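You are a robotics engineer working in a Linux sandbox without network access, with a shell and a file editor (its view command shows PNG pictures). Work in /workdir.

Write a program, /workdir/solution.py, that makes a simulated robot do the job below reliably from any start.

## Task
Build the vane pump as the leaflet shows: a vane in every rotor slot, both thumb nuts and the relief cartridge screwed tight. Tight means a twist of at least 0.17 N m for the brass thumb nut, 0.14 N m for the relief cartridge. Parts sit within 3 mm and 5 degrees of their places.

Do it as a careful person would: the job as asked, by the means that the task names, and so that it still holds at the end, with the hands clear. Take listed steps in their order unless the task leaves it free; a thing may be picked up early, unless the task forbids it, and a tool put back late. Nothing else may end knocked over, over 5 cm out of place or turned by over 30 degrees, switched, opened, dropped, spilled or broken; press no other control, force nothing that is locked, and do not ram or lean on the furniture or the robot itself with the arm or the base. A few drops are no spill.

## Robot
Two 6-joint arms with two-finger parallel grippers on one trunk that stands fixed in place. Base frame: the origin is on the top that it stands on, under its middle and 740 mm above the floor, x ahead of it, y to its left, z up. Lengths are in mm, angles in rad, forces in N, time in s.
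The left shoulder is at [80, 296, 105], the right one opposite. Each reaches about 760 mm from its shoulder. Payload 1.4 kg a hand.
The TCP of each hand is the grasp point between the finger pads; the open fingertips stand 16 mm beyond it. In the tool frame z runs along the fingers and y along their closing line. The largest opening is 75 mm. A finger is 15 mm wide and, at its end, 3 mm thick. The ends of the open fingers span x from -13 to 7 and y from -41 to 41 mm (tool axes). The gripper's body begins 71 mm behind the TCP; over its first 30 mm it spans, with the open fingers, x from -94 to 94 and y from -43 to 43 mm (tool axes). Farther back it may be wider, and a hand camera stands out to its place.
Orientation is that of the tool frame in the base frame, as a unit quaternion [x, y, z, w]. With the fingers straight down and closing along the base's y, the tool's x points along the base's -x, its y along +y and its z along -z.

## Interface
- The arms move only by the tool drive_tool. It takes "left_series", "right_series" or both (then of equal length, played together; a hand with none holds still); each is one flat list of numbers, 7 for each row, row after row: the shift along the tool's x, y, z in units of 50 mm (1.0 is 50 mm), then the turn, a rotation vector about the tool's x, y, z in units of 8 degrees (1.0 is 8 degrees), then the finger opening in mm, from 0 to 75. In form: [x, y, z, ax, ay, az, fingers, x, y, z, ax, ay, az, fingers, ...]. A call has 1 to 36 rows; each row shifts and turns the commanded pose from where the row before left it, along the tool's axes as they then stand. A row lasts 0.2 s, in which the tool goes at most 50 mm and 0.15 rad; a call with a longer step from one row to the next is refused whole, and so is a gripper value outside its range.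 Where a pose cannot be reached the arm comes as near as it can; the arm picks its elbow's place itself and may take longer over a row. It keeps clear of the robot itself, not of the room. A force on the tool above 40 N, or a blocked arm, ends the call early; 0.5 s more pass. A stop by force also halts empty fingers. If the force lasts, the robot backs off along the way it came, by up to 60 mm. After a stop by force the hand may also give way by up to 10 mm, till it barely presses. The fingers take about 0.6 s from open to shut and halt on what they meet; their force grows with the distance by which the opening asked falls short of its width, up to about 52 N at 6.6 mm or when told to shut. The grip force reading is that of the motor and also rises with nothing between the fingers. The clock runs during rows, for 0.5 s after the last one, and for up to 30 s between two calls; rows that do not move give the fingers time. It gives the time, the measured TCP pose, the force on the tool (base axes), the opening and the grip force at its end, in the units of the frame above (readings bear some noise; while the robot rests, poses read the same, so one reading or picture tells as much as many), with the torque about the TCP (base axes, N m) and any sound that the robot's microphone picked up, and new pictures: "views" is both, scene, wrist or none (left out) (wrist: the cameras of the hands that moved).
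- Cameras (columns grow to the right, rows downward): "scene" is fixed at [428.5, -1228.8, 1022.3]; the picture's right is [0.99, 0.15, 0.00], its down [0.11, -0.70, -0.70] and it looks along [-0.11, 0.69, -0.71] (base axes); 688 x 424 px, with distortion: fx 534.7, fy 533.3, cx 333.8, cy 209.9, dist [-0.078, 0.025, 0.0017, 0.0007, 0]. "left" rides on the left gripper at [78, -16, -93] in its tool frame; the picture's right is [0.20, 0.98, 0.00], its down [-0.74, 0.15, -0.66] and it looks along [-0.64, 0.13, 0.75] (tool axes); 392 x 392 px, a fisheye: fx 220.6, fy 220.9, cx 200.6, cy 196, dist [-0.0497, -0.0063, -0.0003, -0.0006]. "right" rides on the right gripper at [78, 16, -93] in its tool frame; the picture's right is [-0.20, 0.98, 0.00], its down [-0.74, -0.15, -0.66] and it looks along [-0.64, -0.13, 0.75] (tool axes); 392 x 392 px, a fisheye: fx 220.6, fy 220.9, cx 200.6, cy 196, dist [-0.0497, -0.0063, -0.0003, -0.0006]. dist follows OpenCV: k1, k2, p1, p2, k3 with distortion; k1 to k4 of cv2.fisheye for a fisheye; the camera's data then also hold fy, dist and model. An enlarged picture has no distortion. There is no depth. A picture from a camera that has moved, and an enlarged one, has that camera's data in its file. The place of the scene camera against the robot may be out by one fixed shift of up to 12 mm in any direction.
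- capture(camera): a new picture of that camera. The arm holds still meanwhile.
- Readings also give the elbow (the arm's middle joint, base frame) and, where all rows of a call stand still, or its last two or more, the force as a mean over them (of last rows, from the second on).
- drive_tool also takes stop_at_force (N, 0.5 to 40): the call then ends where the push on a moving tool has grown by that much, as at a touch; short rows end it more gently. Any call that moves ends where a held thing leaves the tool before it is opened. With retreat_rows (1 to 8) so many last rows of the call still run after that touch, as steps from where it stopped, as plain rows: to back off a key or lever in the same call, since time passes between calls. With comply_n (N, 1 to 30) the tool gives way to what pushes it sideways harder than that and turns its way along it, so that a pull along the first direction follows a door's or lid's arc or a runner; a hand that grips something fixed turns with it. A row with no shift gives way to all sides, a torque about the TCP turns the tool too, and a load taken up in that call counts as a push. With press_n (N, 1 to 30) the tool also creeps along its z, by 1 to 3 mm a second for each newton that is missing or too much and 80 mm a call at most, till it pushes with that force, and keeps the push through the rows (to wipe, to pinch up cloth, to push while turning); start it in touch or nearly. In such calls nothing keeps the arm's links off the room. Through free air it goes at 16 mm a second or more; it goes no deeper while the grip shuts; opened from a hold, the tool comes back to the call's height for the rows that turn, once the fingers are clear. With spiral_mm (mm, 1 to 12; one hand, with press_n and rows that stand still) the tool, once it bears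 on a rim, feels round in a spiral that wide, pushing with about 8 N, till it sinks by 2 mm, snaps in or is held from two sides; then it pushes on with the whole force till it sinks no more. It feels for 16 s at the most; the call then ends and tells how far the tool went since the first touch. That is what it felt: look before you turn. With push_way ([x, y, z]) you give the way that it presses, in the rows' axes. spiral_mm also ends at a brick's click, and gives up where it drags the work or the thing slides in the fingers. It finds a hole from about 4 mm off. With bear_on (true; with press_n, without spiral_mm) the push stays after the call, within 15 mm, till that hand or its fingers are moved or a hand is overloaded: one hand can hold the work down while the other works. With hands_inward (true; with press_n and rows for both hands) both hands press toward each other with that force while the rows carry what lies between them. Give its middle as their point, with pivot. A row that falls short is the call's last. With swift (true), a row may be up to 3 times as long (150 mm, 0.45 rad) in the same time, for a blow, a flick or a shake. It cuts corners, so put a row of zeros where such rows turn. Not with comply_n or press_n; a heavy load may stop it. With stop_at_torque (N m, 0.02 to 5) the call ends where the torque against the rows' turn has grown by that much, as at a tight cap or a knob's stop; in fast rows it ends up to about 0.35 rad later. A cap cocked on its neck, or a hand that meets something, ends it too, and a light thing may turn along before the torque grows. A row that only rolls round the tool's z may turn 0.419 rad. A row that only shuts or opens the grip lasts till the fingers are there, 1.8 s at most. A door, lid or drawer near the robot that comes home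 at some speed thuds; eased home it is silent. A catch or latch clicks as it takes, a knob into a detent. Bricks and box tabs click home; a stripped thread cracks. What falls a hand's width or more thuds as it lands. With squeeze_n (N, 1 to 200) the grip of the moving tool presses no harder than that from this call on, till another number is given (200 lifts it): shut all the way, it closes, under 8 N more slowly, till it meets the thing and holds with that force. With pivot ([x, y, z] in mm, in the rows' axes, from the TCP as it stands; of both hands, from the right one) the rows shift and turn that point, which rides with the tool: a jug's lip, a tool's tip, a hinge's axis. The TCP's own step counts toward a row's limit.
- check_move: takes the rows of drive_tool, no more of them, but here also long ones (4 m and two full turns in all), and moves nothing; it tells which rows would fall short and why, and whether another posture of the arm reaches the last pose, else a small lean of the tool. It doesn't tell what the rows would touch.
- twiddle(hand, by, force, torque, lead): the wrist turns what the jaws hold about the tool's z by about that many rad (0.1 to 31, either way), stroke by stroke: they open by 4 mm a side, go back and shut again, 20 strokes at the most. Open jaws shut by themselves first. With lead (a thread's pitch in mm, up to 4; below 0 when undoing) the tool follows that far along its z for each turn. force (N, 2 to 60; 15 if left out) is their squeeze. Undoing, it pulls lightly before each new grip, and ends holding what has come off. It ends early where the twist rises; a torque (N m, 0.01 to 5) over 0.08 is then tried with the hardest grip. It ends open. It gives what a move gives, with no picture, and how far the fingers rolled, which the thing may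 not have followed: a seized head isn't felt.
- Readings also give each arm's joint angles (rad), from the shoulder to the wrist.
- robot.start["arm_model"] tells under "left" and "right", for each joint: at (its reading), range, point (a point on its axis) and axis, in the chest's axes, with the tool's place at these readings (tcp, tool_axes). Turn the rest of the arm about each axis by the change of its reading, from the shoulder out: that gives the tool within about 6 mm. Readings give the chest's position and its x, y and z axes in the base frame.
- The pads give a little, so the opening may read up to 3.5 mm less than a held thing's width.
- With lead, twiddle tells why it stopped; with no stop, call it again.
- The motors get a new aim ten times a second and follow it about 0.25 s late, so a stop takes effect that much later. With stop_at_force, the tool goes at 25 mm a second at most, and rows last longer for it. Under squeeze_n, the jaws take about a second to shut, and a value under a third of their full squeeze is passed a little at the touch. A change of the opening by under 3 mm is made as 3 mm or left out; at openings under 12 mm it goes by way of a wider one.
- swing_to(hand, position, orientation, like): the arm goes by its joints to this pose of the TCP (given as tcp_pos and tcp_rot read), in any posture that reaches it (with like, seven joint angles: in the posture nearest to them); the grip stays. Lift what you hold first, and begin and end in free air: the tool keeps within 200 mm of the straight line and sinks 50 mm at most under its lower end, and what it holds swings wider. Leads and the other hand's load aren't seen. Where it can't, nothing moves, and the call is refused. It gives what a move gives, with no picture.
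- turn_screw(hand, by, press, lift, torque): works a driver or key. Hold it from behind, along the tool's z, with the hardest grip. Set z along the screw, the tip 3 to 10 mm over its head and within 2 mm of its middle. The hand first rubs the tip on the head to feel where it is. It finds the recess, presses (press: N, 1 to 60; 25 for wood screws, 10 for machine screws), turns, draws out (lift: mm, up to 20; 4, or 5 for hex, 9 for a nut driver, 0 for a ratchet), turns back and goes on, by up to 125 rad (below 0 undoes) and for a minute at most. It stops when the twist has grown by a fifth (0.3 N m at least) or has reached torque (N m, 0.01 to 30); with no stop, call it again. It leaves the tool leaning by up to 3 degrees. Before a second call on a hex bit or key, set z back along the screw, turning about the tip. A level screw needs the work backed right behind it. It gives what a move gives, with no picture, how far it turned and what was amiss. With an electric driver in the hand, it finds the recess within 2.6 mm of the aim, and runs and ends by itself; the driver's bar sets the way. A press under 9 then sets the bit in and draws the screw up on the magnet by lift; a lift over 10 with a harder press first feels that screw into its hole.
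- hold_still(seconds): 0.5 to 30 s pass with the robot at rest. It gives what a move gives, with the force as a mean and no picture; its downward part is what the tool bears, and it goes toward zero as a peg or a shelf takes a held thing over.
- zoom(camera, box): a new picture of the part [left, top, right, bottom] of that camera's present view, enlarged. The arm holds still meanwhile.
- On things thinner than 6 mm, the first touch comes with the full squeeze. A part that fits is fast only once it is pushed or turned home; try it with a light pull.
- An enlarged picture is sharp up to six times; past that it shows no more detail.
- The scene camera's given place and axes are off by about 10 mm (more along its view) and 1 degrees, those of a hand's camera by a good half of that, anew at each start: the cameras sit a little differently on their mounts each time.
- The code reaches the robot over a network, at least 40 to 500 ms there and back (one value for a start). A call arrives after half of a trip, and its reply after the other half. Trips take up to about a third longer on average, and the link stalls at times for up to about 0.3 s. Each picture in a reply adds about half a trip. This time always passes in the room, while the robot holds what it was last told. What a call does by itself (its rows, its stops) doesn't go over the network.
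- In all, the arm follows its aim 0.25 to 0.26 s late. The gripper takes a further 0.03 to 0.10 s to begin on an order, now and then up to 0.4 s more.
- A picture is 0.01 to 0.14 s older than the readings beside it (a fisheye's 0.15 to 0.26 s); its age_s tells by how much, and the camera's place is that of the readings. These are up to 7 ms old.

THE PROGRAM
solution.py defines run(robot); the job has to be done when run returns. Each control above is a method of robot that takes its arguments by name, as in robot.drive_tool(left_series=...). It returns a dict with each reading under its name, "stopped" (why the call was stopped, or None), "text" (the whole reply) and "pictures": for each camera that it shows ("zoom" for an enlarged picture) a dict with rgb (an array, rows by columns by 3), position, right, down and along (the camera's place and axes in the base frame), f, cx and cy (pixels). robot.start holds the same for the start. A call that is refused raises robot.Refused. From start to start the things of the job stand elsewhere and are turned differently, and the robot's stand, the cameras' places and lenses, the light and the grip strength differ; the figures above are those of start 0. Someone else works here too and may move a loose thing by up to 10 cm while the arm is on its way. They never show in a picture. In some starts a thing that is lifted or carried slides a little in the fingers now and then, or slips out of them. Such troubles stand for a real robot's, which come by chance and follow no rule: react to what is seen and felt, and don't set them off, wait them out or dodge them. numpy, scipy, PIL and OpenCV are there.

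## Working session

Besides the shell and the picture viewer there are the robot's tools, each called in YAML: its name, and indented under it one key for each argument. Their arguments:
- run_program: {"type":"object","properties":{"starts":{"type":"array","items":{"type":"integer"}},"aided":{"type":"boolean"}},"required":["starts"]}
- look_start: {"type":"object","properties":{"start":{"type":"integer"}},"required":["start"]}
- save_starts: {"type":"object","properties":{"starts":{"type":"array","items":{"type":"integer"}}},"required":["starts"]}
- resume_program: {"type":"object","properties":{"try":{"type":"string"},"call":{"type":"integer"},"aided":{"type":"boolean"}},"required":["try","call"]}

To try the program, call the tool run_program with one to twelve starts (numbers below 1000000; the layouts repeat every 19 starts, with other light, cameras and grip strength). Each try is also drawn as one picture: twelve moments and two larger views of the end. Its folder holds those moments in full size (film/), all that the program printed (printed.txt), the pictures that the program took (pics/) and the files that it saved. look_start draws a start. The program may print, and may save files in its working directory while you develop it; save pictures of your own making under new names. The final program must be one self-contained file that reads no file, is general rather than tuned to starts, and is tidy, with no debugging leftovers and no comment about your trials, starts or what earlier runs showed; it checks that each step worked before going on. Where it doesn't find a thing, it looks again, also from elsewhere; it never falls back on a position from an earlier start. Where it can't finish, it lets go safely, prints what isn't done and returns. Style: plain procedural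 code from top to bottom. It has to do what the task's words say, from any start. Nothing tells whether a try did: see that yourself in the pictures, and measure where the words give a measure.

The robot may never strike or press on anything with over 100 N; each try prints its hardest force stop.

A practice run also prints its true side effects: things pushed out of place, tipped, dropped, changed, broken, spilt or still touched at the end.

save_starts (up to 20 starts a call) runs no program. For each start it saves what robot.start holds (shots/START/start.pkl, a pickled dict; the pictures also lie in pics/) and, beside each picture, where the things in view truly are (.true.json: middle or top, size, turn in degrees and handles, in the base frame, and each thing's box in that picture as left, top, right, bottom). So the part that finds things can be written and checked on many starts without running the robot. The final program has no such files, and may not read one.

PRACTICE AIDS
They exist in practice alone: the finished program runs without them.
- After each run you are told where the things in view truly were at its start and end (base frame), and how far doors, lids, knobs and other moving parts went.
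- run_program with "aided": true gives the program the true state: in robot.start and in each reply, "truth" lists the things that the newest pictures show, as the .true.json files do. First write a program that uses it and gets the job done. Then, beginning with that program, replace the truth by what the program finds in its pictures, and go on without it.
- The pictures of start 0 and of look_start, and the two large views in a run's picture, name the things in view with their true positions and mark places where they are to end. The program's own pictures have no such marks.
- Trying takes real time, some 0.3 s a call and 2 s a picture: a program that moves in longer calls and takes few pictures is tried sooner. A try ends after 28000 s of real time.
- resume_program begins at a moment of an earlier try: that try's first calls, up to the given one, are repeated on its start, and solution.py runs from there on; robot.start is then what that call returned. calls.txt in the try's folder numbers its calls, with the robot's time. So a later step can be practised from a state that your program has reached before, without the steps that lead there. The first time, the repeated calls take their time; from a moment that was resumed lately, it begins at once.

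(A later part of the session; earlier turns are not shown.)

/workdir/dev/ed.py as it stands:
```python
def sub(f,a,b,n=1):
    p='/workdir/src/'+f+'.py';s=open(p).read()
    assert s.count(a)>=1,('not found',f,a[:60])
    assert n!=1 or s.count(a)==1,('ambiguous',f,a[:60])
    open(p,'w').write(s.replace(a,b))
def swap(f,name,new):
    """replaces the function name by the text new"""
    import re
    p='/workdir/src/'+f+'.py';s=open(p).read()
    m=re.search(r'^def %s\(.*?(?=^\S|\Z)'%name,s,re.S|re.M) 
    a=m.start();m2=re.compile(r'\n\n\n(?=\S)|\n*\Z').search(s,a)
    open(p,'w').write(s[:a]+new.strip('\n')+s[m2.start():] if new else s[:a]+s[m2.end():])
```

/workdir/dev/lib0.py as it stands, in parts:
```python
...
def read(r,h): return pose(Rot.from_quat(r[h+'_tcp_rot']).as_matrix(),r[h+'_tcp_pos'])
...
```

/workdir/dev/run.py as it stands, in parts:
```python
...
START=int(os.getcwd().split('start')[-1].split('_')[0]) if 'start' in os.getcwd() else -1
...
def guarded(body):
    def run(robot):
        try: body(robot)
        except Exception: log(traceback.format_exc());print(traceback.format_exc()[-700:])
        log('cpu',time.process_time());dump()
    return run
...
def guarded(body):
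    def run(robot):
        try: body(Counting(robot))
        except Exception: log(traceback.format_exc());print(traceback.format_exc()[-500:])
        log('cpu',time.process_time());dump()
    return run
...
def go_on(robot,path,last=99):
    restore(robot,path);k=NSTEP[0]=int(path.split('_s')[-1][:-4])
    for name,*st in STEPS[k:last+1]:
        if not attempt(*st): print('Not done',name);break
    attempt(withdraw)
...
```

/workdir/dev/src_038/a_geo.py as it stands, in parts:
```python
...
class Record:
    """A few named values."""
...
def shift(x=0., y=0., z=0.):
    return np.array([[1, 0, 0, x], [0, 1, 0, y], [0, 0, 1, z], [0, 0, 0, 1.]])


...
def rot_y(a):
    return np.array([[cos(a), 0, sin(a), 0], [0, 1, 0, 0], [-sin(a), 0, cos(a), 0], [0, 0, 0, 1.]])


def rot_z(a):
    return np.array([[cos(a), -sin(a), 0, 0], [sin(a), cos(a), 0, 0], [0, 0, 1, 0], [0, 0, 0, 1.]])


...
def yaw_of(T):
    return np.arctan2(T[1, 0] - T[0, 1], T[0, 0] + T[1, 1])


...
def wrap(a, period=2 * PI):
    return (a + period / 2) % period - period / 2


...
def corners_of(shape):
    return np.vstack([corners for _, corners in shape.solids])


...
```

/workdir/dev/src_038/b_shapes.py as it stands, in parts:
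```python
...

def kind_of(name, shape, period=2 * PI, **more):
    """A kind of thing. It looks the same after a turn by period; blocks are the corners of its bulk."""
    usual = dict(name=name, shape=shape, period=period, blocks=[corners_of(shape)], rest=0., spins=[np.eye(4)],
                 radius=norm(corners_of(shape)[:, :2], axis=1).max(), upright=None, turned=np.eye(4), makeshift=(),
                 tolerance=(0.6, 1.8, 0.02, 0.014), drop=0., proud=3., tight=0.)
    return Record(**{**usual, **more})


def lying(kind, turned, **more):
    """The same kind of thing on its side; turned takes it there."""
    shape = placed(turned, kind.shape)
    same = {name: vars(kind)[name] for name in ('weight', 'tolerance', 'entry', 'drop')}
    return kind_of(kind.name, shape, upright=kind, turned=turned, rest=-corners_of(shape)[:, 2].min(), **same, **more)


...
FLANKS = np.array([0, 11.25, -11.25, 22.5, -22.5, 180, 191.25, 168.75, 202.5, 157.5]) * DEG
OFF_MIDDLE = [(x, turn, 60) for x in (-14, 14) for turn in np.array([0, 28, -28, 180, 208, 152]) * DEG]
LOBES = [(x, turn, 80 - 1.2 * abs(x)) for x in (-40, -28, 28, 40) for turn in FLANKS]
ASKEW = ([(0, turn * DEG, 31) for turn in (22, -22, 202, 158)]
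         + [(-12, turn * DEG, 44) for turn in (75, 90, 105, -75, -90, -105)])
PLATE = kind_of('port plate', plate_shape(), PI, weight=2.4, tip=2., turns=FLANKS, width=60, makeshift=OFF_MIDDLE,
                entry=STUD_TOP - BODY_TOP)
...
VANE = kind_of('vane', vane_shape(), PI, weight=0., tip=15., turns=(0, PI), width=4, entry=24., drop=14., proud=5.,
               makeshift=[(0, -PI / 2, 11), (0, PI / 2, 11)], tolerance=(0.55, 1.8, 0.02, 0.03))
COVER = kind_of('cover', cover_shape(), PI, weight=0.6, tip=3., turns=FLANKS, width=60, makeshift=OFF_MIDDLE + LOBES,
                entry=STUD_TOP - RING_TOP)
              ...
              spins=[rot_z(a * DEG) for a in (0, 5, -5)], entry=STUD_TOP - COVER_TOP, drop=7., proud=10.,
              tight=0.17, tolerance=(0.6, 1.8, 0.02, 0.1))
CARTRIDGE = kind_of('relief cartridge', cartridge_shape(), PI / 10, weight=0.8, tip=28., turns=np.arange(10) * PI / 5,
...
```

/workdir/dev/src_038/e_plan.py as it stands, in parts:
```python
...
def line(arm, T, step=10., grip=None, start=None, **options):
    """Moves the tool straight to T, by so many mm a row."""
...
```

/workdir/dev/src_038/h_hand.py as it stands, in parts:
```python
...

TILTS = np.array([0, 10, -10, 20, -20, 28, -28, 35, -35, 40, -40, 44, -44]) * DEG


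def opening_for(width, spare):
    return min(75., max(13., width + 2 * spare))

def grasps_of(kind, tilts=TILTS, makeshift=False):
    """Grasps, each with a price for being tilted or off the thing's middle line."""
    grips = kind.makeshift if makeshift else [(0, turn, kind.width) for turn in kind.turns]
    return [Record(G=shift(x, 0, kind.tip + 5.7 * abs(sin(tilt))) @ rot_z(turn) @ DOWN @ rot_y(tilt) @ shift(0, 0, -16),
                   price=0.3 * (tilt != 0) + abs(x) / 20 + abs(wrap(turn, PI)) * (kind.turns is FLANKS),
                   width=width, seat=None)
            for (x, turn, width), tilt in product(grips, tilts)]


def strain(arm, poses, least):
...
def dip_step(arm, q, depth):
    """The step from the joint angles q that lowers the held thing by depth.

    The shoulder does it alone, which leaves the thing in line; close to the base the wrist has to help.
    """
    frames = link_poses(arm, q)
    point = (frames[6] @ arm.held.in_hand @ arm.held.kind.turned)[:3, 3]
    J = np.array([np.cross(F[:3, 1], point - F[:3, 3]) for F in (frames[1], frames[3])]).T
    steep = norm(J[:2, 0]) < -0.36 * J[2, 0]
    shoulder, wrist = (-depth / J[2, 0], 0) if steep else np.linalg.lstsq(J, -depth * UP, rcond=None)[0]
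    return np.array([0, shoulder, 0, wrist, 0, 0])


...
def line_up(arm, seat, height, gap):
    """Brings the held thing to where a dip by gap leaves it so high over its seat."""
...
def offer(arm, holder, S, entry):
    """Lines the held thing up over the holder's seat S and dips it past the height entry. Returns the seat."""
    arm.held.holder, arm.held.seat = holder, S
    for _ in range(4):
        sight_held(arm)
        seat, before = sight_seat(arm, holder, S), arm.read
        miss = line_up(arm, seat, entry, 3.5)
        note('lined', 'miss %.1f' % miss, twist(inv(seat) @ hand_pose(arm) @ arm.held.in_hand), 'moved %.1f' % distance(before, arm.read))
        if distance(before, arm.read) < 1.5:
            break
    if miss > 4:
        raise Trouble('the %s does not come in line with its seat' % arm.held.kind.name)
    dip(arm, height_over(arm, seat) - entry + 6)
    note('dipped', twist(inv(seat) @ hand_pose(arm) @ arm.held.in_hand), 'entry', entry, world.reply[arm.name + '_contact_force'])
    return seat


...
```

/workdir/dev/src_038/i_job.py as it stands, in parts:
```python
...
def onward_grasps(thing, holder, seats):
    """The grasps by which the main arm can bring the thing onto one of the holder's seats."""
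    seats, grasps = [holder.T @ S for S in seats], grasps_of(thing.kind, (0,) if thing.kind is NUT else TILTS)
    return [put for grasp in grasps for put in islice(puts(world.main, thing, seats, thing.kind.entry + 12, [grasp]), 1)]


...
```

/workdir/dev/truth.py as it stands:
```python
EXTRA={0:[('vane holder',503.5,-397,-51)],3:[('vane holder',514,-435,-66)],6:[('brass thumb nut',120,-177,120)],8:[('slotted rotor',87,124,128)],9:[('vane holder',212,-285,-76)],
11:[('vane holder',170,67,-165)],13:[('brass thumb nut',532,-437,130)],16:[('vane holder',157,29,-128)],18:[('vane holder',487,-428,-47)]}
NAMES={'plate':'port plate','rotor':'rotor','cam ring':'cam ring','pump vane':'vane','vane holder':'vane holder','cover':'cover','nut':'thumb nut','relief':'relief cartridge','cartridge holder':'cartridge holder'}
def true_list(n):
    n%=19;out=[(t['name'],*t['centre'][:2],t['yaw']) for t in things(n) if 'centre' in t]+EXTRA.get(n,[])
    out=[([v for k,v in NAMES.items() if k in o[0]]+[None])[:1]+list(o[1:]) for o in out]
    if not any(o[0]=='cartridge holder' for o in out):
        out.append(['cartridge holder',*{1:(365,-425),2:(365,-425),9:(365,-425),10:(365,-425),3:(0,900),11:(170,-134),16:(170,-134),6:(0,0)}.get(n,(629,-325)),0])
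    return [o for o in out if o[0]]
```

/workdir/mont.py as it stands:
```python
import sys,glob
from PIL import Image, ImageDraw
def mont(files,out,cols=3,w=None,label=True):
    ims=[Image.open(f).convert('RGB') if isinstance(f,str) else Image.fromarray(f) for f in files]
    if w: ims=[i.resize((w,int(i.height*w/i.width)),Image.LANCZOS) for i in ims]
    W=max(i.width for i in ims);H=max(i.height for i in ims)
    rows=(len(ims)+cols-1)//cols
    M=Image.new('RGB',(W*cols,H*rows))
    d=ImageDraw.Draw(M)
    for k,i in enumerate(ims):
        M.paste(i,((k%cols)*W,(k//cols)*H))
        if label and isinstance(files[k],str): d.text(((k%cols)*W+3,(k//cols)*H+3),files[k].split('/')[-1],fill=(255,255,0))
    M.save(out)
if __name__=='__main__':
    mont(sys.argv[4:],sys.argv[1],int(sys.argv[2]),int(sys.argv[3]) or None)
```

```bash
cd /workdir; cat > dev/e40.py <<'EOF'
exec(open('/workdir/dev/ed.py').read())
# 1. makeshift grips
sub('b_shapes','''OFF_MIDDLE = [(x, turn, 60) for x in (-14, 14) for turn in np.array([0, 28, -28, 180, 208, 152]) * DEG]
LOBES = [(x, turn, 80 - 1.2 * abs(x)) for x in (-40, -28, 28, 40) for turn in FLANKS]
ASKEW = ([(0, turn * DEG, 31) for turn in (22, -22, 202, 158)]
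         + [(-12, turn * DEG, 44) for turn in (75, 90, 105, -75, -90, -105)])
''','''OFF_MIDDLE = [(rot_z(turn * DEG) @ shift(x), 60) for x in (-14, 14) for turn in (0, 28, -28, 180, 208, 152)]
ASKEW = ([(rot_z(turn * DEG), 31) for turn in (22, -22, 202, 158)]
         + [(shift(-12) @ rot_z(turn * DEG), 44) for turn in (75, 90, 105, -75, -90, -105)])
''')
sub('b_shapes','makeshift=[(0, -PI / 2, 11), (0, PI / 2, 11)], tolerance','makeshift=[(rot_z(a), 11) for a in (-PI / 2, PI / 2)], tolerance')
sub('b_shapes','makeshift=OFF_MIDDLE + LOBES','makeshift=OFF_MIDDLE')
swap('h_hand','grasps_of','''
def grasps_of(kind, tilts=TILTS, makeshift=False):
    """Grasps, each with a price for being tilted or off the thing's middle line."""
    grips = kind.makeshift if makeshift else [(rot_z(turn), kind.width) for turn in kind.turns]
    return [Record(G=shift(0, 0, kind.tip + 5.7 * abs(sin(tilt))) @ grip @ DOWN @ rot_y(tilt) @ shift(0, 0, -16),
                   price=0.3 * (tilt != 0) + norm(grip[:2, 3]) / 20 + abs(wrap(yaw_of(grip), PI)) * (kind.turns is FLANKS),
                   width=width, seat=None)
            for (grip, width), tilt in product(grips, tilts)]
''')
# 4. tilts
sub('h_hand','''TILTS = np.array([0, 10, -10, 20, -20, 28, -28, 35, -35, 40, -40, 44, -44]) * DEG


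''','')
sub('b_shapes','''def kind_of(name''','''TILTS = np.array([0, 10, -10, 20, -20, 28, -28, 35, -35, 40, -40, 44, -44]) * DEG


def kind_of(name''')
sub('b_shapes',"tolerance=(0.6, 1.8, 0.02, 0.014), drop=0.","tilts=TILTS, tolerance=(0.6, 1.8, 0.02, 0.014), drop=0.")
sub('b_shapes',"for a in (-PI / 2, PI / 2)], tolerance","for a in (-PI / 2, PI / 2)], tilts=TILTS[:7], tolerance")
sub('b_shapes',"tight=0.17, tolerance","tight=0.17, tilts=(0,), tolerance")
sub('i_job',"grasps_of(thing.kind, (0,) if thing.kind is NUT else TILTS)","grasps_of(thing.kind, thing.kind.tilts)")
EOF
python dev/e40.py; cat dev/t21.py; cat dev/t31.py; cat dev/dv.py; cat dev/multi.sh
```

```text
exec(open('/workdir/dev/dv.py').read())
exec(open('/workdir/dev/truth.py').read())
PL=pickle.load(open('/workdir/dev/pl.pkl','rb'))
PL[7]=(pose((322,-180,0),(0,0,-45*DEG)),pose((523,-108,0),(0,0,-36*DEG)))
PL[16]=PL[11]
FITS=pickle.load(open('/workdir/dev/fits.pkl','rb'))
def tl(G): return round(180-tilt_of(G)/DEG)
KN={k.name:k for k,*_ in SOUGHT}
def setup(n):
    st=pickle.load(open(f'/workdir/shots/{n}/start.pkl','rb'))
    world.robot=Record(check_move=lambda **k:{'text':'every row is in reach'});world.things=[];world.belief=np.zeros(21);world.arms=[new_arm('left',1,st),new_arm('right',-1,st)];take_reading(st)
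    b=np.r_[0,0,0,USUAL_ERRORS,USUAL_ERRORS]
    for k,x in FITS.items():
        if int(k.split('start')[1])%19==n: b[(slice(3,12) if n in (11,16) else slice(12,21))]=x[3:12]
    believe(b,np.eye(21))
    for a in world.arms: a.read=a.aim=tucked(a.side*.5);a.play*=0
    P=levelled(PL[n][0]);world.pump=new_thing(PUMP,P,0);world.leaflet=new_thing(LEAFLET,levelled(PL[n][1]),10)
    world.main,world.helper=sorted(world.arms,key=lambda a:norm(a.base-P[:3,3]))
    for name,x,y,yaw in true_list(n):
        if name=='vane': continue
        k=KN[name];T=pose((x,y,k.rest),(0,0,yaw*DEG))
        if k is LYING_CARTRIDGE: T=T@rot_z(PI)@shift(12)
        t=new_thing(k,T,1)
        if k is HOLDER:
            for S in IN_POCKET:
                v=new_thing(VANE,T@S,0);v.holder,v.seat=t,S
def go(thing,holder,seats,out):
    arm=world.main
    seats=[S@inv(thing.kind.turned) for S in seats]
    onward=onward_grasps(thing,holder,seats)
    c=next(takes(arm,thing,thing.T,onward),None);nm=thing.kind.name.split()[-1][:4]
    if c is None:
        for ms in (False,True):
            r=min(filter(None,[plan_relay(m,thing,onward,ms) for m in world.arms]),key=lambda p:p.price,default=None)
            if r: break
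        if r is None: out.append(nm+':NONE%s'%thing.T[:2,3]);thing.fitted=True;return
        c=next(takes(arm,thing,r.put.seat,onward))
        out.append('%s:%s%s%d>%d'%(nm,r.mover.name[0].upper(),'*w%d*'%r.put.width if ms else '',tl(r.put.G),tl(c.G)))
    else: out.append('%s:%d'%(nm if thing.kind is not VANE else 'v',tl(c.G)))
    S=inv(holder.T)@c.seat@thing.kind.turned
    thing.kind=thing.kind.upright or thing.kind
    thing.T=holder.T@S;thing.fitted=True;thing.doubt=0;thing.holder=holder;thing.seat=S
    if thing.kind.tight:
        try: out[-1]+='(%.1f)'%np.ptp(stroke_yaws(arm,thing))
        except Trouble: out[-1]+='(NOROOM)'
if __name__=='__main__':
  for n in ([int(a) for a in sys.argv[1:]] or sorted(PL)):
    setup(n);t0=time.time();out=[];pump=world.pump
    for k,h in ((PLATE,BODY_TOP),(ROTOR,PLATE_TOP),(RING,PLATE_TOP)):
        go(loose(k)[0],pump,[shift(0,0,h)@rot_z(a) for a in np.arange(0,6,k.period)],out)
    rotor=things_of(ROTOR)[0]
    while loose(VANE):
        vanes=loose(VANE);slots=[[S,S@rot_z(PI)] for S in IN_SLOT if not any(v.holder is rotor and norm((v.seat-S)[:2,3])<5 for v in fitted(VANE))]
        onward=[onward_grasps(vanes[0],rotor,s) for s in slots]
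        best=[[next(takes(world.main,v,v.T,g),None) for g in onward] for v in vanes]
        prices=np.array([[t.price if t else 99 for t in row] for row in best])
        i,j=min(zip(*linear_sum_assignment(prices)),key=lambda p:prices[p])
        go(vanes[i],rotor,slots[j],out)
    go(loose(COVER)[0],pump,[shift(0,0,RING_TOP)@rot_z(a) for a in (0,PI)],out)
    for x,t in zip((-40,40),loose(NUT)): go(t,pump,[shift(x,0,COVER_TOP)@rot_z(a*PI/6) for a in range(12)],out)
    go(loose(CARTRIDGE)[0],pump,[shift(PORT_X,0,PORT_FOOT)@rot_z(a*PI/8) for a in range(16)],out)
    print(n,' '.join(out),'%.0fs'%(time.time()-t0),flush=True)
import glob,sys,re,collections
S=collections.defaultdict(list)
for f in sorted(sum([glob.glob('/workdir/runs/%s_*/log.txt'%p) for p in sys.argv[1:]],[])):
    step=None;n=collections.Counter()
    for l in open(f):
        m=re.search(r'STEP (\d+) ',l)
        if m: step=int(m[1])
        if ' dipped ' in l and 'entry 8 ' not in l: n[step]+=1
    print(f.split('/')[3],' '.join('%d'%n[k] for k in range(2,17)))
# development helpers: loads the source modules into one namespace
import sys,glob,pickle,time
sys.path.insert(0,'/workdir')
for _f in sorted(glob.glob('/workdir/src/*.py')): exec(compile(open(_f).read(),_f,'exec'),globals())
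from mont import mont
from scipy.spatial.transform import Rotation as Rot
import types;_m=types.ModuleType('recmod');_m.Record=Record;Record.__module__='recmod';sys.modules['recmod']=_m
np.set_printoptions(precision=2,suppress=True,linewidth=200)
def cam0(c):
    T=np.eye(4);T[:3,:3]=Rot.from_matrix(np.c_[c['right'],c['down'],c['along']]).as_matrix();T[:3,3]=c['position'];return T
def rd(r,h):
    T=np.eye(4);T[:3,:3]=Rot.from_quat(r[h+'_tcp_rot']).as_matrix();T[:3,3]=r[h+'_tcp_pos'];return T
def V(s): return make_view(s['pic'],cam0(s['pic']))
def draw(view,items,screens=(),up=2,crop=None):
    im=cv2.resize(view.rgb,None,fx=up,fy=up,interpolation=cv2.INTER_CUBIC)
    for k,(shape,T) in enumerate(items):
        rows=seen_edges(view.T[:3,3],shape,T,screens)
        for u in project(view,moved(T,rows[:,:3])):
            u=(u+0.5)*up-0.5
            if 0<=u[0]<im.shape[1]-1 and 0<=u[1]<im.shape[0]-1:
                im[int(u[1]):int(u[1])+2,int(u[0]):int(u[0])+2]=[(255,0,255),(255,255,0),(0,255,255)][k%3]
    return im
def rect(view,T,half,z,grain):
    v=Record(rgb=view.rgb,T=inv(T)@view.T,f=view.f,centre=view.centre)
    return top_view(v,np.zeros(2),half,z,grain)[0]
def load(n): return pickle.load(open(f'/workdir/runs/{n}/data.pkl','rb'))
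def truthT(t):
    return pose([t['centre'][0],t['centre'][1],t['foot_top_z'][0]],(0,0,t['yaw']*DEG))

def fitdims(build,P,free,obs,spread=(5,5,8,.1,.1,.1),widths=(3,2,1.5,1.2,1,.8,.7,.7,.6,.6),sig=1.0,verbose=True):
    """obs: list of Record(views,T,screens,[arg],[spread],[anchor]); build(P,arg)->shape"""
    P=dict(P);P0=dict(P);n=len(free)
    for w in widths:
        cache={}
        def shapes(arg):
            if arg not in cache:
                s=build(P,arg);ds=[]
                for k in free:
                    Q=dict(P);Q[k]+=1e-3;e=build(Q,arg).edges
                    ds.append((cKDTree(np.c_[e[:,:3],abs(unit(e[:,3:6]))]),e))
                cache[arg]=(s,ds)
            return cache[arg]
        data=[]
        for o in obs:
            terms=[]
            for v in o.views:
                s,ds=shapes(getattr(v,'arg',getattr(o,'arg',None)))
                rows=seen_edges(v.T[:3,3],s,o.T,o.screens)
                rows=rows[in_picture(v,project(v,moved(o.T,rows[:,:3])))]
                if not len(rows): continue
                p=pair_edges(v,rows,o.T,3*w+1)
                K=[]
                for tree,e in ds:
                    dist,j=tree.query(np.c_[rows[:,:3],abs(unit(rows[:,3:6]))])
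                    K.append(((e[j,:3]-rows[:,:3])*p.J[:,:3]).sum(1)/1e-3*(dist<0.05))
                p.K=np.array(K).reshape(n,len(rows)).T;terms.append(p)
            data.append(terms)
        dP=np.zeros(n);steps=[np.zeros(6) for o in obs]
        for _ in range(8):
            A=np.eye(n)/sig**2;b=-np.array([P[k]-P0[k] for k in free])/sig**2;keep=[]
            for o,terms,x in zip(obs,data,steps):
                pr=np.diag(1/np.array(getattr(o,'spread',spread),float)**2)
                H=pr.copy();B=np.zeros((6,n));g=np.zeros(6);fo=0;L=1e-6
                if hasattr(o,'anchor'): g=g-pr@twist(inv(o.anchor)@o.T)
                for p in terms:
                    J,K=p.J,p.K;mv=J@x+K@dP;wt=pair_weights(p,mv,w)/w**2/5
                    fo+=pair_weights(p,mv,.6).sum();L+=p.length.sum()
                    W=np.bincount(p.row,wt,len(J));y=np.bincount(p.row,wt*p.offset,len(J))
                    H+=(J.T*W)@J;B+=(J.T*W)@K;g+=J.T@y;A+=(K.T*W)@K;b+=K.T@y
                o.score=fo/L;Hi=inv(H)
                A-=B.T@Hi@B;b-=B.T@Hi@g;keep.append((Hi,B,g))
            dP=np.linalg.solve(A,b);steps=[Hi@(g-B@dP) for Hi,B,g in keep]
        for k,x in zip(free,dP): P[k]+=x
        for o,x in zip(obs,steps): o.T=o.T@pose(x[:3],x[3:])
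    if verbose: print('score %.3f'%np.mean([o.score for o in obs]),' '.join('%s=%.2f(%.2f)'%(k,P[k],s) for k,s in zip(free,np.sqrt(np.diag(inv(A))))))
    return P
def cloud(obs,z,box,grain,fold=False):
    """edge points of all views, back-projected on the level z of the shape; box=(x0,x1,y0,y1)"""
    W=int((box[1]-box[0])/grain);H=int((box[3]-box[2])/grain);acc=np.zeros((H,W),np.float32)
    for o in obs:
        for v in o.views:
            e=picture_edges(v);C=inv(o.T)@v.T
            d=np.c_[(e.uv-v.centre)/v.f,np.ones(len(e.uv))]@C[:3,:3].T
            p=C[:2,3]+d[:,:2]*(z-C[2,3])/d[:,2:]
            if fold: p=abs(p)
            i=((p[:,0]-box[0])/grain).astype(int);j=((box[3]-p[:,1])/grain).astype(int)
            k=(i>=0)&(i<W)&(j>=0)&(j<H);np.add.at(acc,(j[k],i[k]),e.clear[k])
    acc=cv2.GaussianBlur(acc,(0,0),1.0);g=255-(np.clip(acc/np.percentile(acc,99.7),0,1)**.7*255).astype(np.uint8)
    im=np.dstack([g]*3).copy()
    for x in range(int(np.ceil(box[0])),int(box[1])+1):
        i=min(int((x-box[0])/grain),W-1)
        if x%5==0: im[::3,i]=(255,0,0);cv2.putText(im,str(x),(i+2,12),0,.4,(0,0,255))
        else: im[::12,i]=(0,160,255)
    for y in range(int(np.ceil(box[2])),int(box[3])+1):
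        j=min(int((box[3]-y)/grain),H-1)
        if y%5==0: im[j,::3]=(255,0,0);cv2.putText(im,str(y),(2,j-2),0,.4,(0,0,255))
        else: im[j,::12]=(0,160,255)
    return im
import json
def startview(n,cam='scene',scale=1.0):
    st=pickle.load(open(f'/workdir/shots/{n}/start.pkl','rb'));c=st['pictures'][cam]
    K=np.array([[c['f'],0,c['cx']],[0,c['fy'],c['cy']],[0,0,1]]);H,W=c['rgb'].shape[:2]
    f=c['f']*scale*(1 if cam=='scene' else .7);N=np.array([[f,0,W*scale/2],[0,f,H*scale/2],[0,0,1]]);sz=(int(W*scale),int(H*scale))
    m=(cv2.initUndistortRectifyMap if cam=='scene' else cv2.fisheye.initUndistortRectifyMap)(K,np.array(c['dist'],float),np.eye(3),N,sz,cv2.CV_32FC1)
    return make_view(dict(rgb=cv2.remap(c['rgb'],*m,cv2.INTER_CUBIC),f=f,cx=N[0,2],cy=N[1,2]),cam0(c))
def things(n):
    out={}
    for f in glob.glob(f'/workdir/shots/{n}/pics/*.true.json'):
        for t in json.load(open(f))['things']: out[(t['name'],tuple(t.get('centre',t.get('top',[]))))]=t
    return list(out.values())
def kept(run):
    out=[]
    with open(glob.glob(f'/workdir/runs/{run}/keep.pkl')[0] if '/' not in run else run+'/keep.pkl','rb') as f:
        while True:
            try: d=pickle.load(f)
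            except EOFError: break
            v=d['view'];d['view']=Record(rgb=cv2.imdecode(v['rgb'],1),T=v['T'],f=v['f'],centre=v['centre'],edges=None);out.append(Record(**d))
    return out
KINDS={k.name:k for k in (PUMP,LEAFLET,HOLDER,PLATE,ROTOR,RING,VANE,COVER,NUT,CARTRIDGE)}
def dt(A,B): return twist(inv(A)@B)*[1,1,1,57.3,57.3,57.3]
def scatter(groups,xr,yr,size=500):
    im=np.full((size,size,3),255,np.uint8)
    for t in np.linspace(0,1,11):
        i=int(t*(size-1));im[::4,i]=180;im[i,::4]=180
        cv2.putText(im,'%.2f'%(xr[0]+t*(xr[1]-xr[0])),(i,size-4),0,.35,(0,0,0));cv2.putText(im,'%.2f'%(yr[1]-t*(yr[1]-yr[0])),(0,i+10),0,.35,(0,0,0))
    for x,y,c in groups:
        for a,b in zip(x,y): cv2.circle(im,(int(np.clip((a-xr[0])/(xr[1]-xr[0]),0,1)*(size-1)),int(np.clip((yr[1]-b)/(yr[1]-yr[0]),0,1)*(size-1))),2,c,-1)
    return im
#!/bin/bash
# multi.sh "run a b c d" "run a b c d" ... : one row for each
i=0; for a in "$@"; do python dev/show.py $a; cp v/show.png v/row$i.png; i=$((i+1)); done
python - $i <<'P'
import sys;from PIL import Image;import numpy as np
R=[np.array(Image.open(f'/workdir/v/row{i}.png')) for i in range(int(sys.argv[1]))];W=max(r.shape[1] for r in R)
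Image.fromarray(np.vstack([np.pad(r,((0,0),(0,W-r.shape[1]),(0,0))) for r in R])).save('/workdir/v/a.png')
P
```

```bash
cd /workdir; grep -h "^ *[0-9.]* plan vane" runs/038_*/log.txt runs/033_*/log.txt | awk '{printf "%d\n",$5+0.5}' | sort -n | uniq -c; grep -n "STEP 16" -A60 runs/038_start142/log.txt | cut -c1-170 | head -90
```

```text
    155 0
     31 10
      4 20
      3 28
      1 40
578:1739.3 STEP 16 fit_cartridge []
579-1739.3 plan relief cartridge tilt 35.00000000000003 [ 0.37 -0.29  2.51  0.49 -0.45 -0.75] [-0.06  0.46  2.    1.24  0.84 -0.87]
580-1747.0 #345 relief cartridge r f1407 score 0.46 len 2312 [-1.71 -1.31  0.36  4.74 -0.07  0.1 ]
581-1750.6 #346 relief cartridge r f1462 score 0.48 len 2440 [ -1.3   -1.2    0.16 -13.32   0.25  -0.05]
582-1754.2 picked relief cartridge miss 0.5 [ 0.09 -0.61  0.07 -0.   -0.   -0.01] width 24.1 60.4
583-1757.0 #347 held relief cartridge r f1462 score 0.48 len 2173 [ 0.11 -0.07  0.42 -1.91 -0.06 -0.28]
584-1764.5 #348 held relief cartridge r f1462 score 0.57 len 2174 [ 0.04 -0.01  0.01 -0.01 -0.02  0.  ]
585-1764.5 #349 pump r f318 score 0.45 len 2109 [-2.19  1.86 -2.01 -0.44 -0.38  0.41]
586-1769.2 lined miss 0.7 [18.31 -0.58 -0.16 -0.    0.01  0.01] moved 14.5
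587-1769.2 #350 held relief cartridge r f1462 score 0.55 len 2183 [ 0.02 -0.01  0.01 -0.01  0.02  0.01]
588-1769.2 #351 pump r f299 score 0.43 len 2446 [-1.02  2.06 -0.63 -0.11 -0.18  0.14]
589-1771.5 lined miss 1.0 [17.67  0.2   0.5  -0.    0.01  0.02] moved 5.7
590-1771.5 #352 held relief cartridge r f1462 score 0.56 len 2182 [-0.01  0.   -0.01 -0.01 -0.02 -0.01]
591-1771.5 #353 pump r f300 score 0.44 len 2375 [-0.29  1.64 -1.38 -0.29 -0.35  0.1 ]
592-1771.5 lined miss 0.4 [18.15 -0.25  0.11 -0.    0.01  0.02] moved 0.0
593-1774.3 dipped [12.47 -0.09 -0.56 -0.01 -0.02 -0.01] entry 14.7 [-0.7, 0.4, 3.7]
594-1775.7 lowered [11.69 -0.81 -0.41 -0.02 -0.04 -0.03] [-2.5, -1.1, 4.2]
595-1778.3 #354 held relief cartridge r f1462 score 0.57 len 2174 [-0.    0.    0.   -0.01  0.02 -0.01]
596-1778.3 #355 pump r f315 score 0.44 len 2343 [-0.96  1.47 -1.18 -0.17 -0.19  0.15]
597-1784.1 lined miss 1.0 [18.19  0.14  0.14 -0.    0.01  0.01] moved 13.9
598-1784.1 #356 held relief cartridge r f1462 score 0.56 len 2182 [ 0.   -0.    0.   -0.01  0.    0.01]
599-1784.1 #357 pump r f299 score 0.44 len 2369 [-0.87  1.67 -1.06 -0.17 -0.17  0.17]
600-1788.9 lined miss 0.9 [18.21 -0.09  0.06 -0.    0.01  0.01] moved 0.4
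601-1790.3 dipped [12.83 -0.03 -0.8  -0.01 -0.01 -0.02] entry 14.7 [-2.4, -1.0, 2.4]
602-1791.7 lowered [12.26 -0.89 -0.31 -0.02 -0.04 -0.06] [-2.0, -1.9, 4.4]
603-1794.3 #358 held relief cartridge r f1462 score 0.56 len 2183 [ 0.01  0.    0.   -0.    0.02 -0.01]
604-1794.3 #359 pump r f317 score 0.43 len 2356 [-1.    2.17 -1.41 -0.32 -0.21  0.02]
605-1801.0 lined miss 0.9 [18.67 -0.79 -0.06 -0.    0.01  0.02] moved 15.3
606-1801.0 #360 held relief cartridge r f1462 score 0.56 len 2174 [-0.01 -0.   -0.   -0.01  0.   -0.01]
607-1801.0 #361 pump r f301 score 0.43 len 2437 [-0.93  1.69 -0.84 -0.31 -0.12  0.09]
608-1804.7 lined miss 0.9 [18.81 -0.44 -0.4  -0.    0.01  0.01] moved 1.9
609-1804.7 #362 held relief cartridge r f1462 score 0.55 len 2174 [ 0.  0.  0. -0.  0. -0.]
610-1804.7 #363 pump r f302 score 0.43 len 2361 [-0.94  2.53 -1.39 -0.33 -0.21 -0.07]
611-1809.3 lined miss 1.0 [18.82 -0.08 -0.34 -0.    0.01  0.01] moved 1.6
612-1809.3 #364 held relief cartridge r f1462 score 0.55 len 2174 [ 0.   -0.    0.   -0.01 -0.   -0.01]
613-1809.3 #365 pump r f301 score 0.43 len 2439 [-0.87  1.87 -0.99 -0.22 -0.1   0.1 ]
614-1809.3 lined miss 0.7 [18.59 -0.64 -0.31 -0.01  0.01  0.01] moved 0.0
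615-1812.3 dipped [12.7  -0.02 -1.27 -0.01 -0.01 -0.02] entry 14.7 [-3.1, -1.6, 4.4]
616-1813.7 lowered [12.08 -0.9  -0.45 -0.03 -0.04 -0.05] [-1.2, -1.7, 4.3]
617-1816.3 #366 held relief cartridge r f1462 score 0.56 len 2174 [ 0.    0.    0.    0.01  0.01 -0.01]
618-1816.3 #367 pump r f320 score 0.44 len 2439 [-0.99  2.34 -0.7  -0.   -0.09  0.1 ]
619-1822.9 lined miss 0.2 [18.   -0.41  0.28  0.    0.01  0.02] moved 12.0
620-1822.9 #368 held relief cartridge r f1462 score 0.56 len 2174 [-0.   -0.   -0.    0.   -0.01 -0.  ]
621-1822.9 #369 pump r f301 score 0.43 len 2388 [-0.86  2.21 -1.09 -0.27 -0.19  0.01]
622-1822.9 lined miss 0.4 [18.22 -0.37  0.24  0.    0.01  0.02] moved 0.0
623-1825.7 dipped [12.23  0.17 -0.76  0.   -0.02 -0.01] entry 14.7 [-2.5, -1.0, 3.4]
624-1827.1 lowered [11.88 -0.63  0.   -0.02 -0.04 -0.04] [-2.6, -2.0, 4.8]
625-1829.8 #370 held relief cartridge r f1462 score 0.57 len 2174 [ 0.01  0.    0.   -0.01  0.03 -0.01]
626-1829.8 #371 pump r f315 score 0.44 len 2376 [-0.92  2.15 -1.22 -0.19 -0.12  0.09]
627-1833.3 lined miss 0.9 [19.02 -0.83  0.16 -0.    0.    0.02] moved 13.4
628-1833.3 #372 held relief cartridge r f1462 score 0.55 len 2174 [-0. -0. -0. -0. -0. -0.]
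629-1833.3 #373 pump r f303 score 0.43 len 2374 [-0.94  2.22 -1.04 -0.19 -0.12  0.06]
630-1833.3 lined miss 0.8 [18.83 -0.79  0.17 -0.    0.    0.02] moved 0.0
631-1836.1 dipped [12.59  0.27 -0.76 -0.01 -0.01 -0.02] entry 14.7 [-2.9, 0.4, 3.7]
632-1837.5 lowered [11.85 -0.72 -0.35 -0.02 -0.04 -0.04] [-3.3, -0.5, 5.4]
633-1840.2 #374 held relief cartridge r f1462 score 0.58 len 2175 [ 0.01  0.    0.   -0.    0.01  0.  ]
634-1840.2 #375 pump r f317 score 0.45 len 2352 [-0.77  2.3  -1.34 -0.27 -0.27 -0.02]
635-1845.9 lined miss 0.9 [18.35 -0.76  0.23  0.   -0.    0.02] moved 11.1
636-1845.9 #376 held relief cartridge r f1462 score 0.55 len 2174 [-0.02 -0.   -0.01 -0.    0.   -0.  ]
637-1845.9 #377 pump r f302 score 0.44 len 2391 [-0.98  2.15 -1.21 -0.3  -0.22 -0.02]
638-1845.9 lined miss 0.8 [18.28 -0.8   0.4   0.    0.    0.02] moved 0.0
```

```bash
cd /workdir; cat > dev/e41.py <<'EOF'
exec(open('/workdir/dev/ed.py').read())
# 3. insertion
sub('h_hand','steep = norm(J[:2, 0]) < -0.36 * J[2, 0]','steep = norm(J[:2, 0]) < -0.55 * J[2, 0]')
sub('h_hand','miss = line_up(arm, seat, entry, 3.5)','miss = line_up(arm, seat, entry - 0.7, 4.2)')
# 5. rest
sub('b_shapes',"rest=-corners_of(shape)[:, 2].min(), **same, **more)","rest=-shape.edges[:, 2].min(), **{**same, **more})")
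EOF
python dev/e41.py
cat > solution.py <<'EOF'
exec(open('/workdir/dev/run.py').read())
def body(robot):
    go_on(robot,'038_start%d/ck_s16.pkl'%ST,16)
ST=142
run=guarded(body)
EOF
python - <<'EOF'
exec(open('/workdir/dev/dv.py').read())
print(LYING_CARTRIDGE.rest)
EOF
grep -h CHECKPOINT runs/038_start142/log.txt | tail -3; ls runs | tail -15
```

```text
13.0
1425.1 CHECKPOINT s15 call 1365
1739.3 CHECKPOINT s16 call 1526
2085.8 CHECKPOINT s17 call 1786
035_start102
036_start0
037_start0
038_start134
038_start135
038_start136
038_start137
038_start140
038_start142
038_start143
038_start144
038_start145
038_start148
038_start149
038_start151
```

```bash
cd /workdir; cat > solution.py <<'EOF'
exec(open('/workdir/dev/run.py').read())
def body(robot):
    go_on(robot,'038_start%d/ck_s16.pkl'%START,16)
run=guarded(body)
EOF
```

```text
(no output)
```

resume_program:
  try: "038_start142"
  call: 1526
  aided: true

```text
start 142: the program ran to its end; ended at 2024 s after 196 calls; force stops 0; side effects: none; picture: runs/039_start142/film.png
truly, at the start (base frame, mm): bronze port plate middle [282.0, 169.0, 4.0], turned 113.0 degrees; cam ring middle [432.0, -95.0, 12.0], turned 47.0 degrees; slotted rotor middle [126.0, -46.0, 12.0], turned -75.0 degrees; pump vane middle [178.0, -232.0, 16.0], turned 14.0 degrees; pump vane middle [188.0, -271.0, 16.0], turned 14.0 degrees; pump vane middle [197.0, -309.0, 16.0], turned 14.0 degrees; pump vane middle [207.0, -348.0, 16.0], turned 14.0 degrees; pump vane middle [217.0, -222.0, 16.0], turned 14.0 degrees; pump vane middle [226.0, -261.0, 16.0], turned 14.0 degrees; pump vane middle [236.0, -300.0, 16.0], turned 14.0 degrees; pump vane middle [245.0, -339.0, 16.0], turned 14.0 degrees; clear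 pump cover middle [237.0, 323.0, 6.0], turned 28.0 degrees; brass thumb nut middle [451.0, -455.0, 7.0], turned 3.0 degrees; relief cartridge middle [326.0, -256.0, 13.0], turned -27.0 degrees; cartridge holder middle [365.0, -425.0, 9.0], turned -90.0 degrees; vane holder middle [212.0, -285.0, 6.0], turned -76.0 degrees
truly, at the end (base frame, mm): bronze port plate middle [295.0, -60.0, 48.0], turned 90.0 degrees; cam ring middle [295.0, -60.0, 64.0], turned 90.0 degrees; slotted rotor middle [295.0, -60.0, 64.0], turned -90.0 degrees; clear pump cover middle [295.0, -61.0, 82.0], turned -90.0 degrees; brass thumb nut middle [295.0, -100.0, 95.0], turned 145.0 degrees; brass thumb nut middle [295.0, -20.0, 95.0], turned -124.0 degrees; relief cartridge middle [295.0, -152.0, 39.0], turned -68.0 degrees; vane holder middle [216.0, -283.0, 6.0], turned -77.0 degrees; cartridge holder middle [365.0, -425.0, 9.0], turned -90.0 degrees
```

```bash
cd /workdir; ls runs | tail -2; grep -v "^ *[0-9.]* #" runs/$(ls runs | tail -1)/log.txt | cut -c1-170 | head -60
```

```text
038_start151
039_start142
1739.3 restored 1739.9 1739.3
1739.3 CHECKPOINT s16 call 1526
1739.3 STEP 16 fit_cartridge []
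1739.3 plan relief cartridge tilt 35.00000000000003 [ 0.37 -0.29  2.51  0.49 -0.45 -0.75] [-0.06  0.46  2.    1.24  0.84 -0.87]
1753.0 picked relief cartridge miss 0.7 [-0.63  0.4  -0.35 -0.   -0.01  0.01] width 24.1 60.0
1768.5 lined miss 0.7 [19.24 -0.62  0.4  -0.    0.    0.02] moved 16.4
1772.3 lined miss 0.6 [18.64  0.02  0.21  0.    0.01  0.02] moved 2.5
1772.3 lined miss 0.4 [18.61 -0.15  0.32  0.    0.01  0.02] moved 0.0
1775.3 dipped [12.07 -0.07 -0.07 -0.   -0.02 -0.02] entry 14.7 [-2.7, 1.0, 2.1]
1776.7 lowered [ 6.34 -0.92  0.03 -0.01 -0.03 -0.04] [-2.8, -0.1, 2.0]
1795.8 stroke False 4.764315676609371 [-0.04, 0.03, 0.03] [4.6, 1.2, 2.0]
1809.2 stroke False 4.682683790426957 [-0.01, -0.12, 0.05] [3.4, 0.9, 0.9]
1821.4 stroke False 4.151480017741612 [-0.17, 0.18, 0.06] [5.2, 1.3, 0.6]
1833.7 stroke False 4.009660053881017 [0.19, -0.15, 0.08] [3.5, -0.7, 1.9]
1848.1 stroke False 3.3187693925856543 [-0.09, 0.03, 0.07] [4.5, 0.9, 1.2]
1861.5 stroke False 3.4546026505770833 [0.0, 0.05, 0.08] [4.3, 1.2, 1.5]
1873.9 stroke False 3.2165884262926276 [0.08, -0.3, 0.06] [1.7, 2.0, 1.8]
1888.3 stroke True 2.771418701454156 [0.2, -0.25, 0.08] [4.7, 0.4, 0.6]
1903.3 stroke True 2.63281896037644 [0.0, -0.06, 0.07] [3.3, 1.2, 0.2]
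1918.8 stroke True 2.1704148314974034 [-0.03, 0.14, 0.06] [4.2, 1.7, 2.0]
1932.6 stroke True 1.5393354738032485 [-0.17, 0.1, 0.06] [4.0, 2.4, 1.9]
1947.4 stroke True 1.5564546923781855 [0.1, -0.24, 0.03] [4.3, -2.0, 0.3]
1961.1 stroke True 0.9649866998027825 [-0.13, -0.09, 0.05] [4.0, 1.0, 1.8]
1975.0 stroke True 0.8231181236833116 [0.08, -0.08, 0.1] [3.5, -0.1, 0.8]
1987.7 stroke stopped the right arm was stopped: stopped in row 4 (right hand): the torque grew by the amount asked; the commanded pose is now the measured one [-0.03, 0.
2007.7 tighten 0.03333333333333333 [0.12 0.21 0.18 0.23 0.26 0.21 0.27 0.3  0.26 0.33]
2013.0 CHECKPOINT s17 call 1716
2013.0 STEP 17 withdraw []
2023.8 cpu 22.420501901
```

```bash
cd /workdir; diff -r dev/src_038 src | head -120
```

```text
diff -r dev/src_038/b_shapes.py src/b_shapes.py
128a129,131
> TILTS = np.array([0, 10, -10, 20, -20, 28, -28, 35, -35, 40, -40, 44, -44]) * DEG
> 
> 
133c136
<                  tolerance=(0.6, 1.8, 0.02, 0.014), drop=0., proud=3., tight=0.)
---
>                  tilts=TILTS, tolerance=(0.6, 1.8, 0.02, 0.014), drop=0., proud=3., tight=0.)
141c144
<     return kind_of(kind.name, shape, upright=kind, turned=turned, rest=-corners_of(shape)[:, 2].min(), **same, **more)
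---
>     return kind_of(kind.name, shape, upright=kind, turned=turned, rest=-shape.edges[:, 2].min(), **{**same, **more})
158,161c161,163
< OFF_MIDDLE = [(x, turn, 60) for x in (-14, 14) for turn in np.array([0, 28, -28, 180, 208, 152]) * DEG]
< LOBES = [(x, turn, 80 - 1.2 * abs(x)) for x in (-40, -28, 28, 40) for turn in FLANKS]
< ASKEW = ([(0, turn * DEG, 31) for turn in (22, -22, 202, 158)]
<          + [(-12, turn * DEG, 44) for turn in (75, 90, 105, -75, -90, -105)])
---
> OFF_MIDDLE = [(rot_z(turn * DEG) @ shift(x), 60) for x in (-14, 14) for turn in (0, 28, -28, 180, 208, 152)]
> ASKEW = ([(rot_z(turn * DEG), 31) for turn in (22, -22, 202, 158)]
>          + [(shift(-12) @ rot_z(turn * DEG), 44) for turn in (75, 90, 105, -75, -90, -105)])
169,170c171,172
<                makeshift=[(0, -PI / 2, 11), (0, PI / 2, 11)], tolerance=(0.55, 1.8, 0.02, 0.03))
< COVER = kind_of('cover', cover_shape(), PI, weight=0.6, tip=3., turns=FLANKS, width=60, makeshift=OFF_MIDDLE + LOBES,
---
>                makeshift=[(rot_z(a), 11) for a in (-PI / 2, PI / 2)], tilts=TILTS[:7], tolerance=(0.55, 1.8, 0.02, 0.03))
> COVER = kind_of('cover', cover_shape(), PI, weight=0.6, tip=3., turns=FLANKS, width=60, makeshift=OFF_MIDDLE,
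174c176
<               tight=0.17, tolerance=(0.6, 1.8, 0.02, 0.1))
---
>               tight=0.17, tilts=(0,), tolerance=(0.6, 1.8, 0.02, 0.1))
diff -r dev/src_038/h_hand.py src/h_hand.py
6,8d5
< TILTS = np.array([0, 10, -10, 20, -20, 28, -28, 35, -35, 40, -40, 44, -44]) * DEG
< 
< 
15,17c12,14
<     grips = kind.makeshift if makeshift else [(0, turn, kind.width) for turn in kind.turns]
<     return [Record(G=shift(x, 0, kind.tip + 5.7 * abs(sin(tilt))) @ rot_z(turn) @ DOWN @ rot_y(tilt) @ shift(0, 0, -16),
<                    price=0.3 * (tilt != 0) + abs(x) / 20 + abs(wrap(turn, PI)) * (kind.turns is FLANKS),
---
>     grips = kind.makeshift if makeshift else [(rot_z(turn), kind.width) for turn in kind.turns]
>     return [Record(G=shift(0, 0, kind.tip + 5.7 * abs(sin(tilt))) @ grip @ DOWN @ rot_y(tilt) @ shift(0, 0, -16),
>                    price=0.3 * (tilt != 0) + norm(grip[:2, 3]) / 20 + abs(wrap(yaw_of(grip), PI)) * (kind.turns is FLANKS),
19c16
<             for (x, turn, width), tilt in product(grips, tilts)]
---
>             for (grip, width), tilt in product(grips, tilts)]
147c144
<     steep = norm(J[:2, 0]) < -0.36 * J[2, 0]
---
>     steep = norm(J[:2, 0]) < -0.55 * J[2, 0]
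202c199
<         miss = line_up(arm, seat, entry, 3.5)
---
>         miss = line_up(arm, seat, entry - 0.7, 4.2)
diff -r dev/src_038/i_job.py src/i_job.py
53c53
<     seats, grasps = [holder.T @ S for S in seats], grasps_of(thing.kind, (0,) if thing.kind is NUT else TILTS)
---
>     seats, grasps = [holder.T @ S for S in seats], grasps_of(thing.kind, thing.kind.tilts)
```

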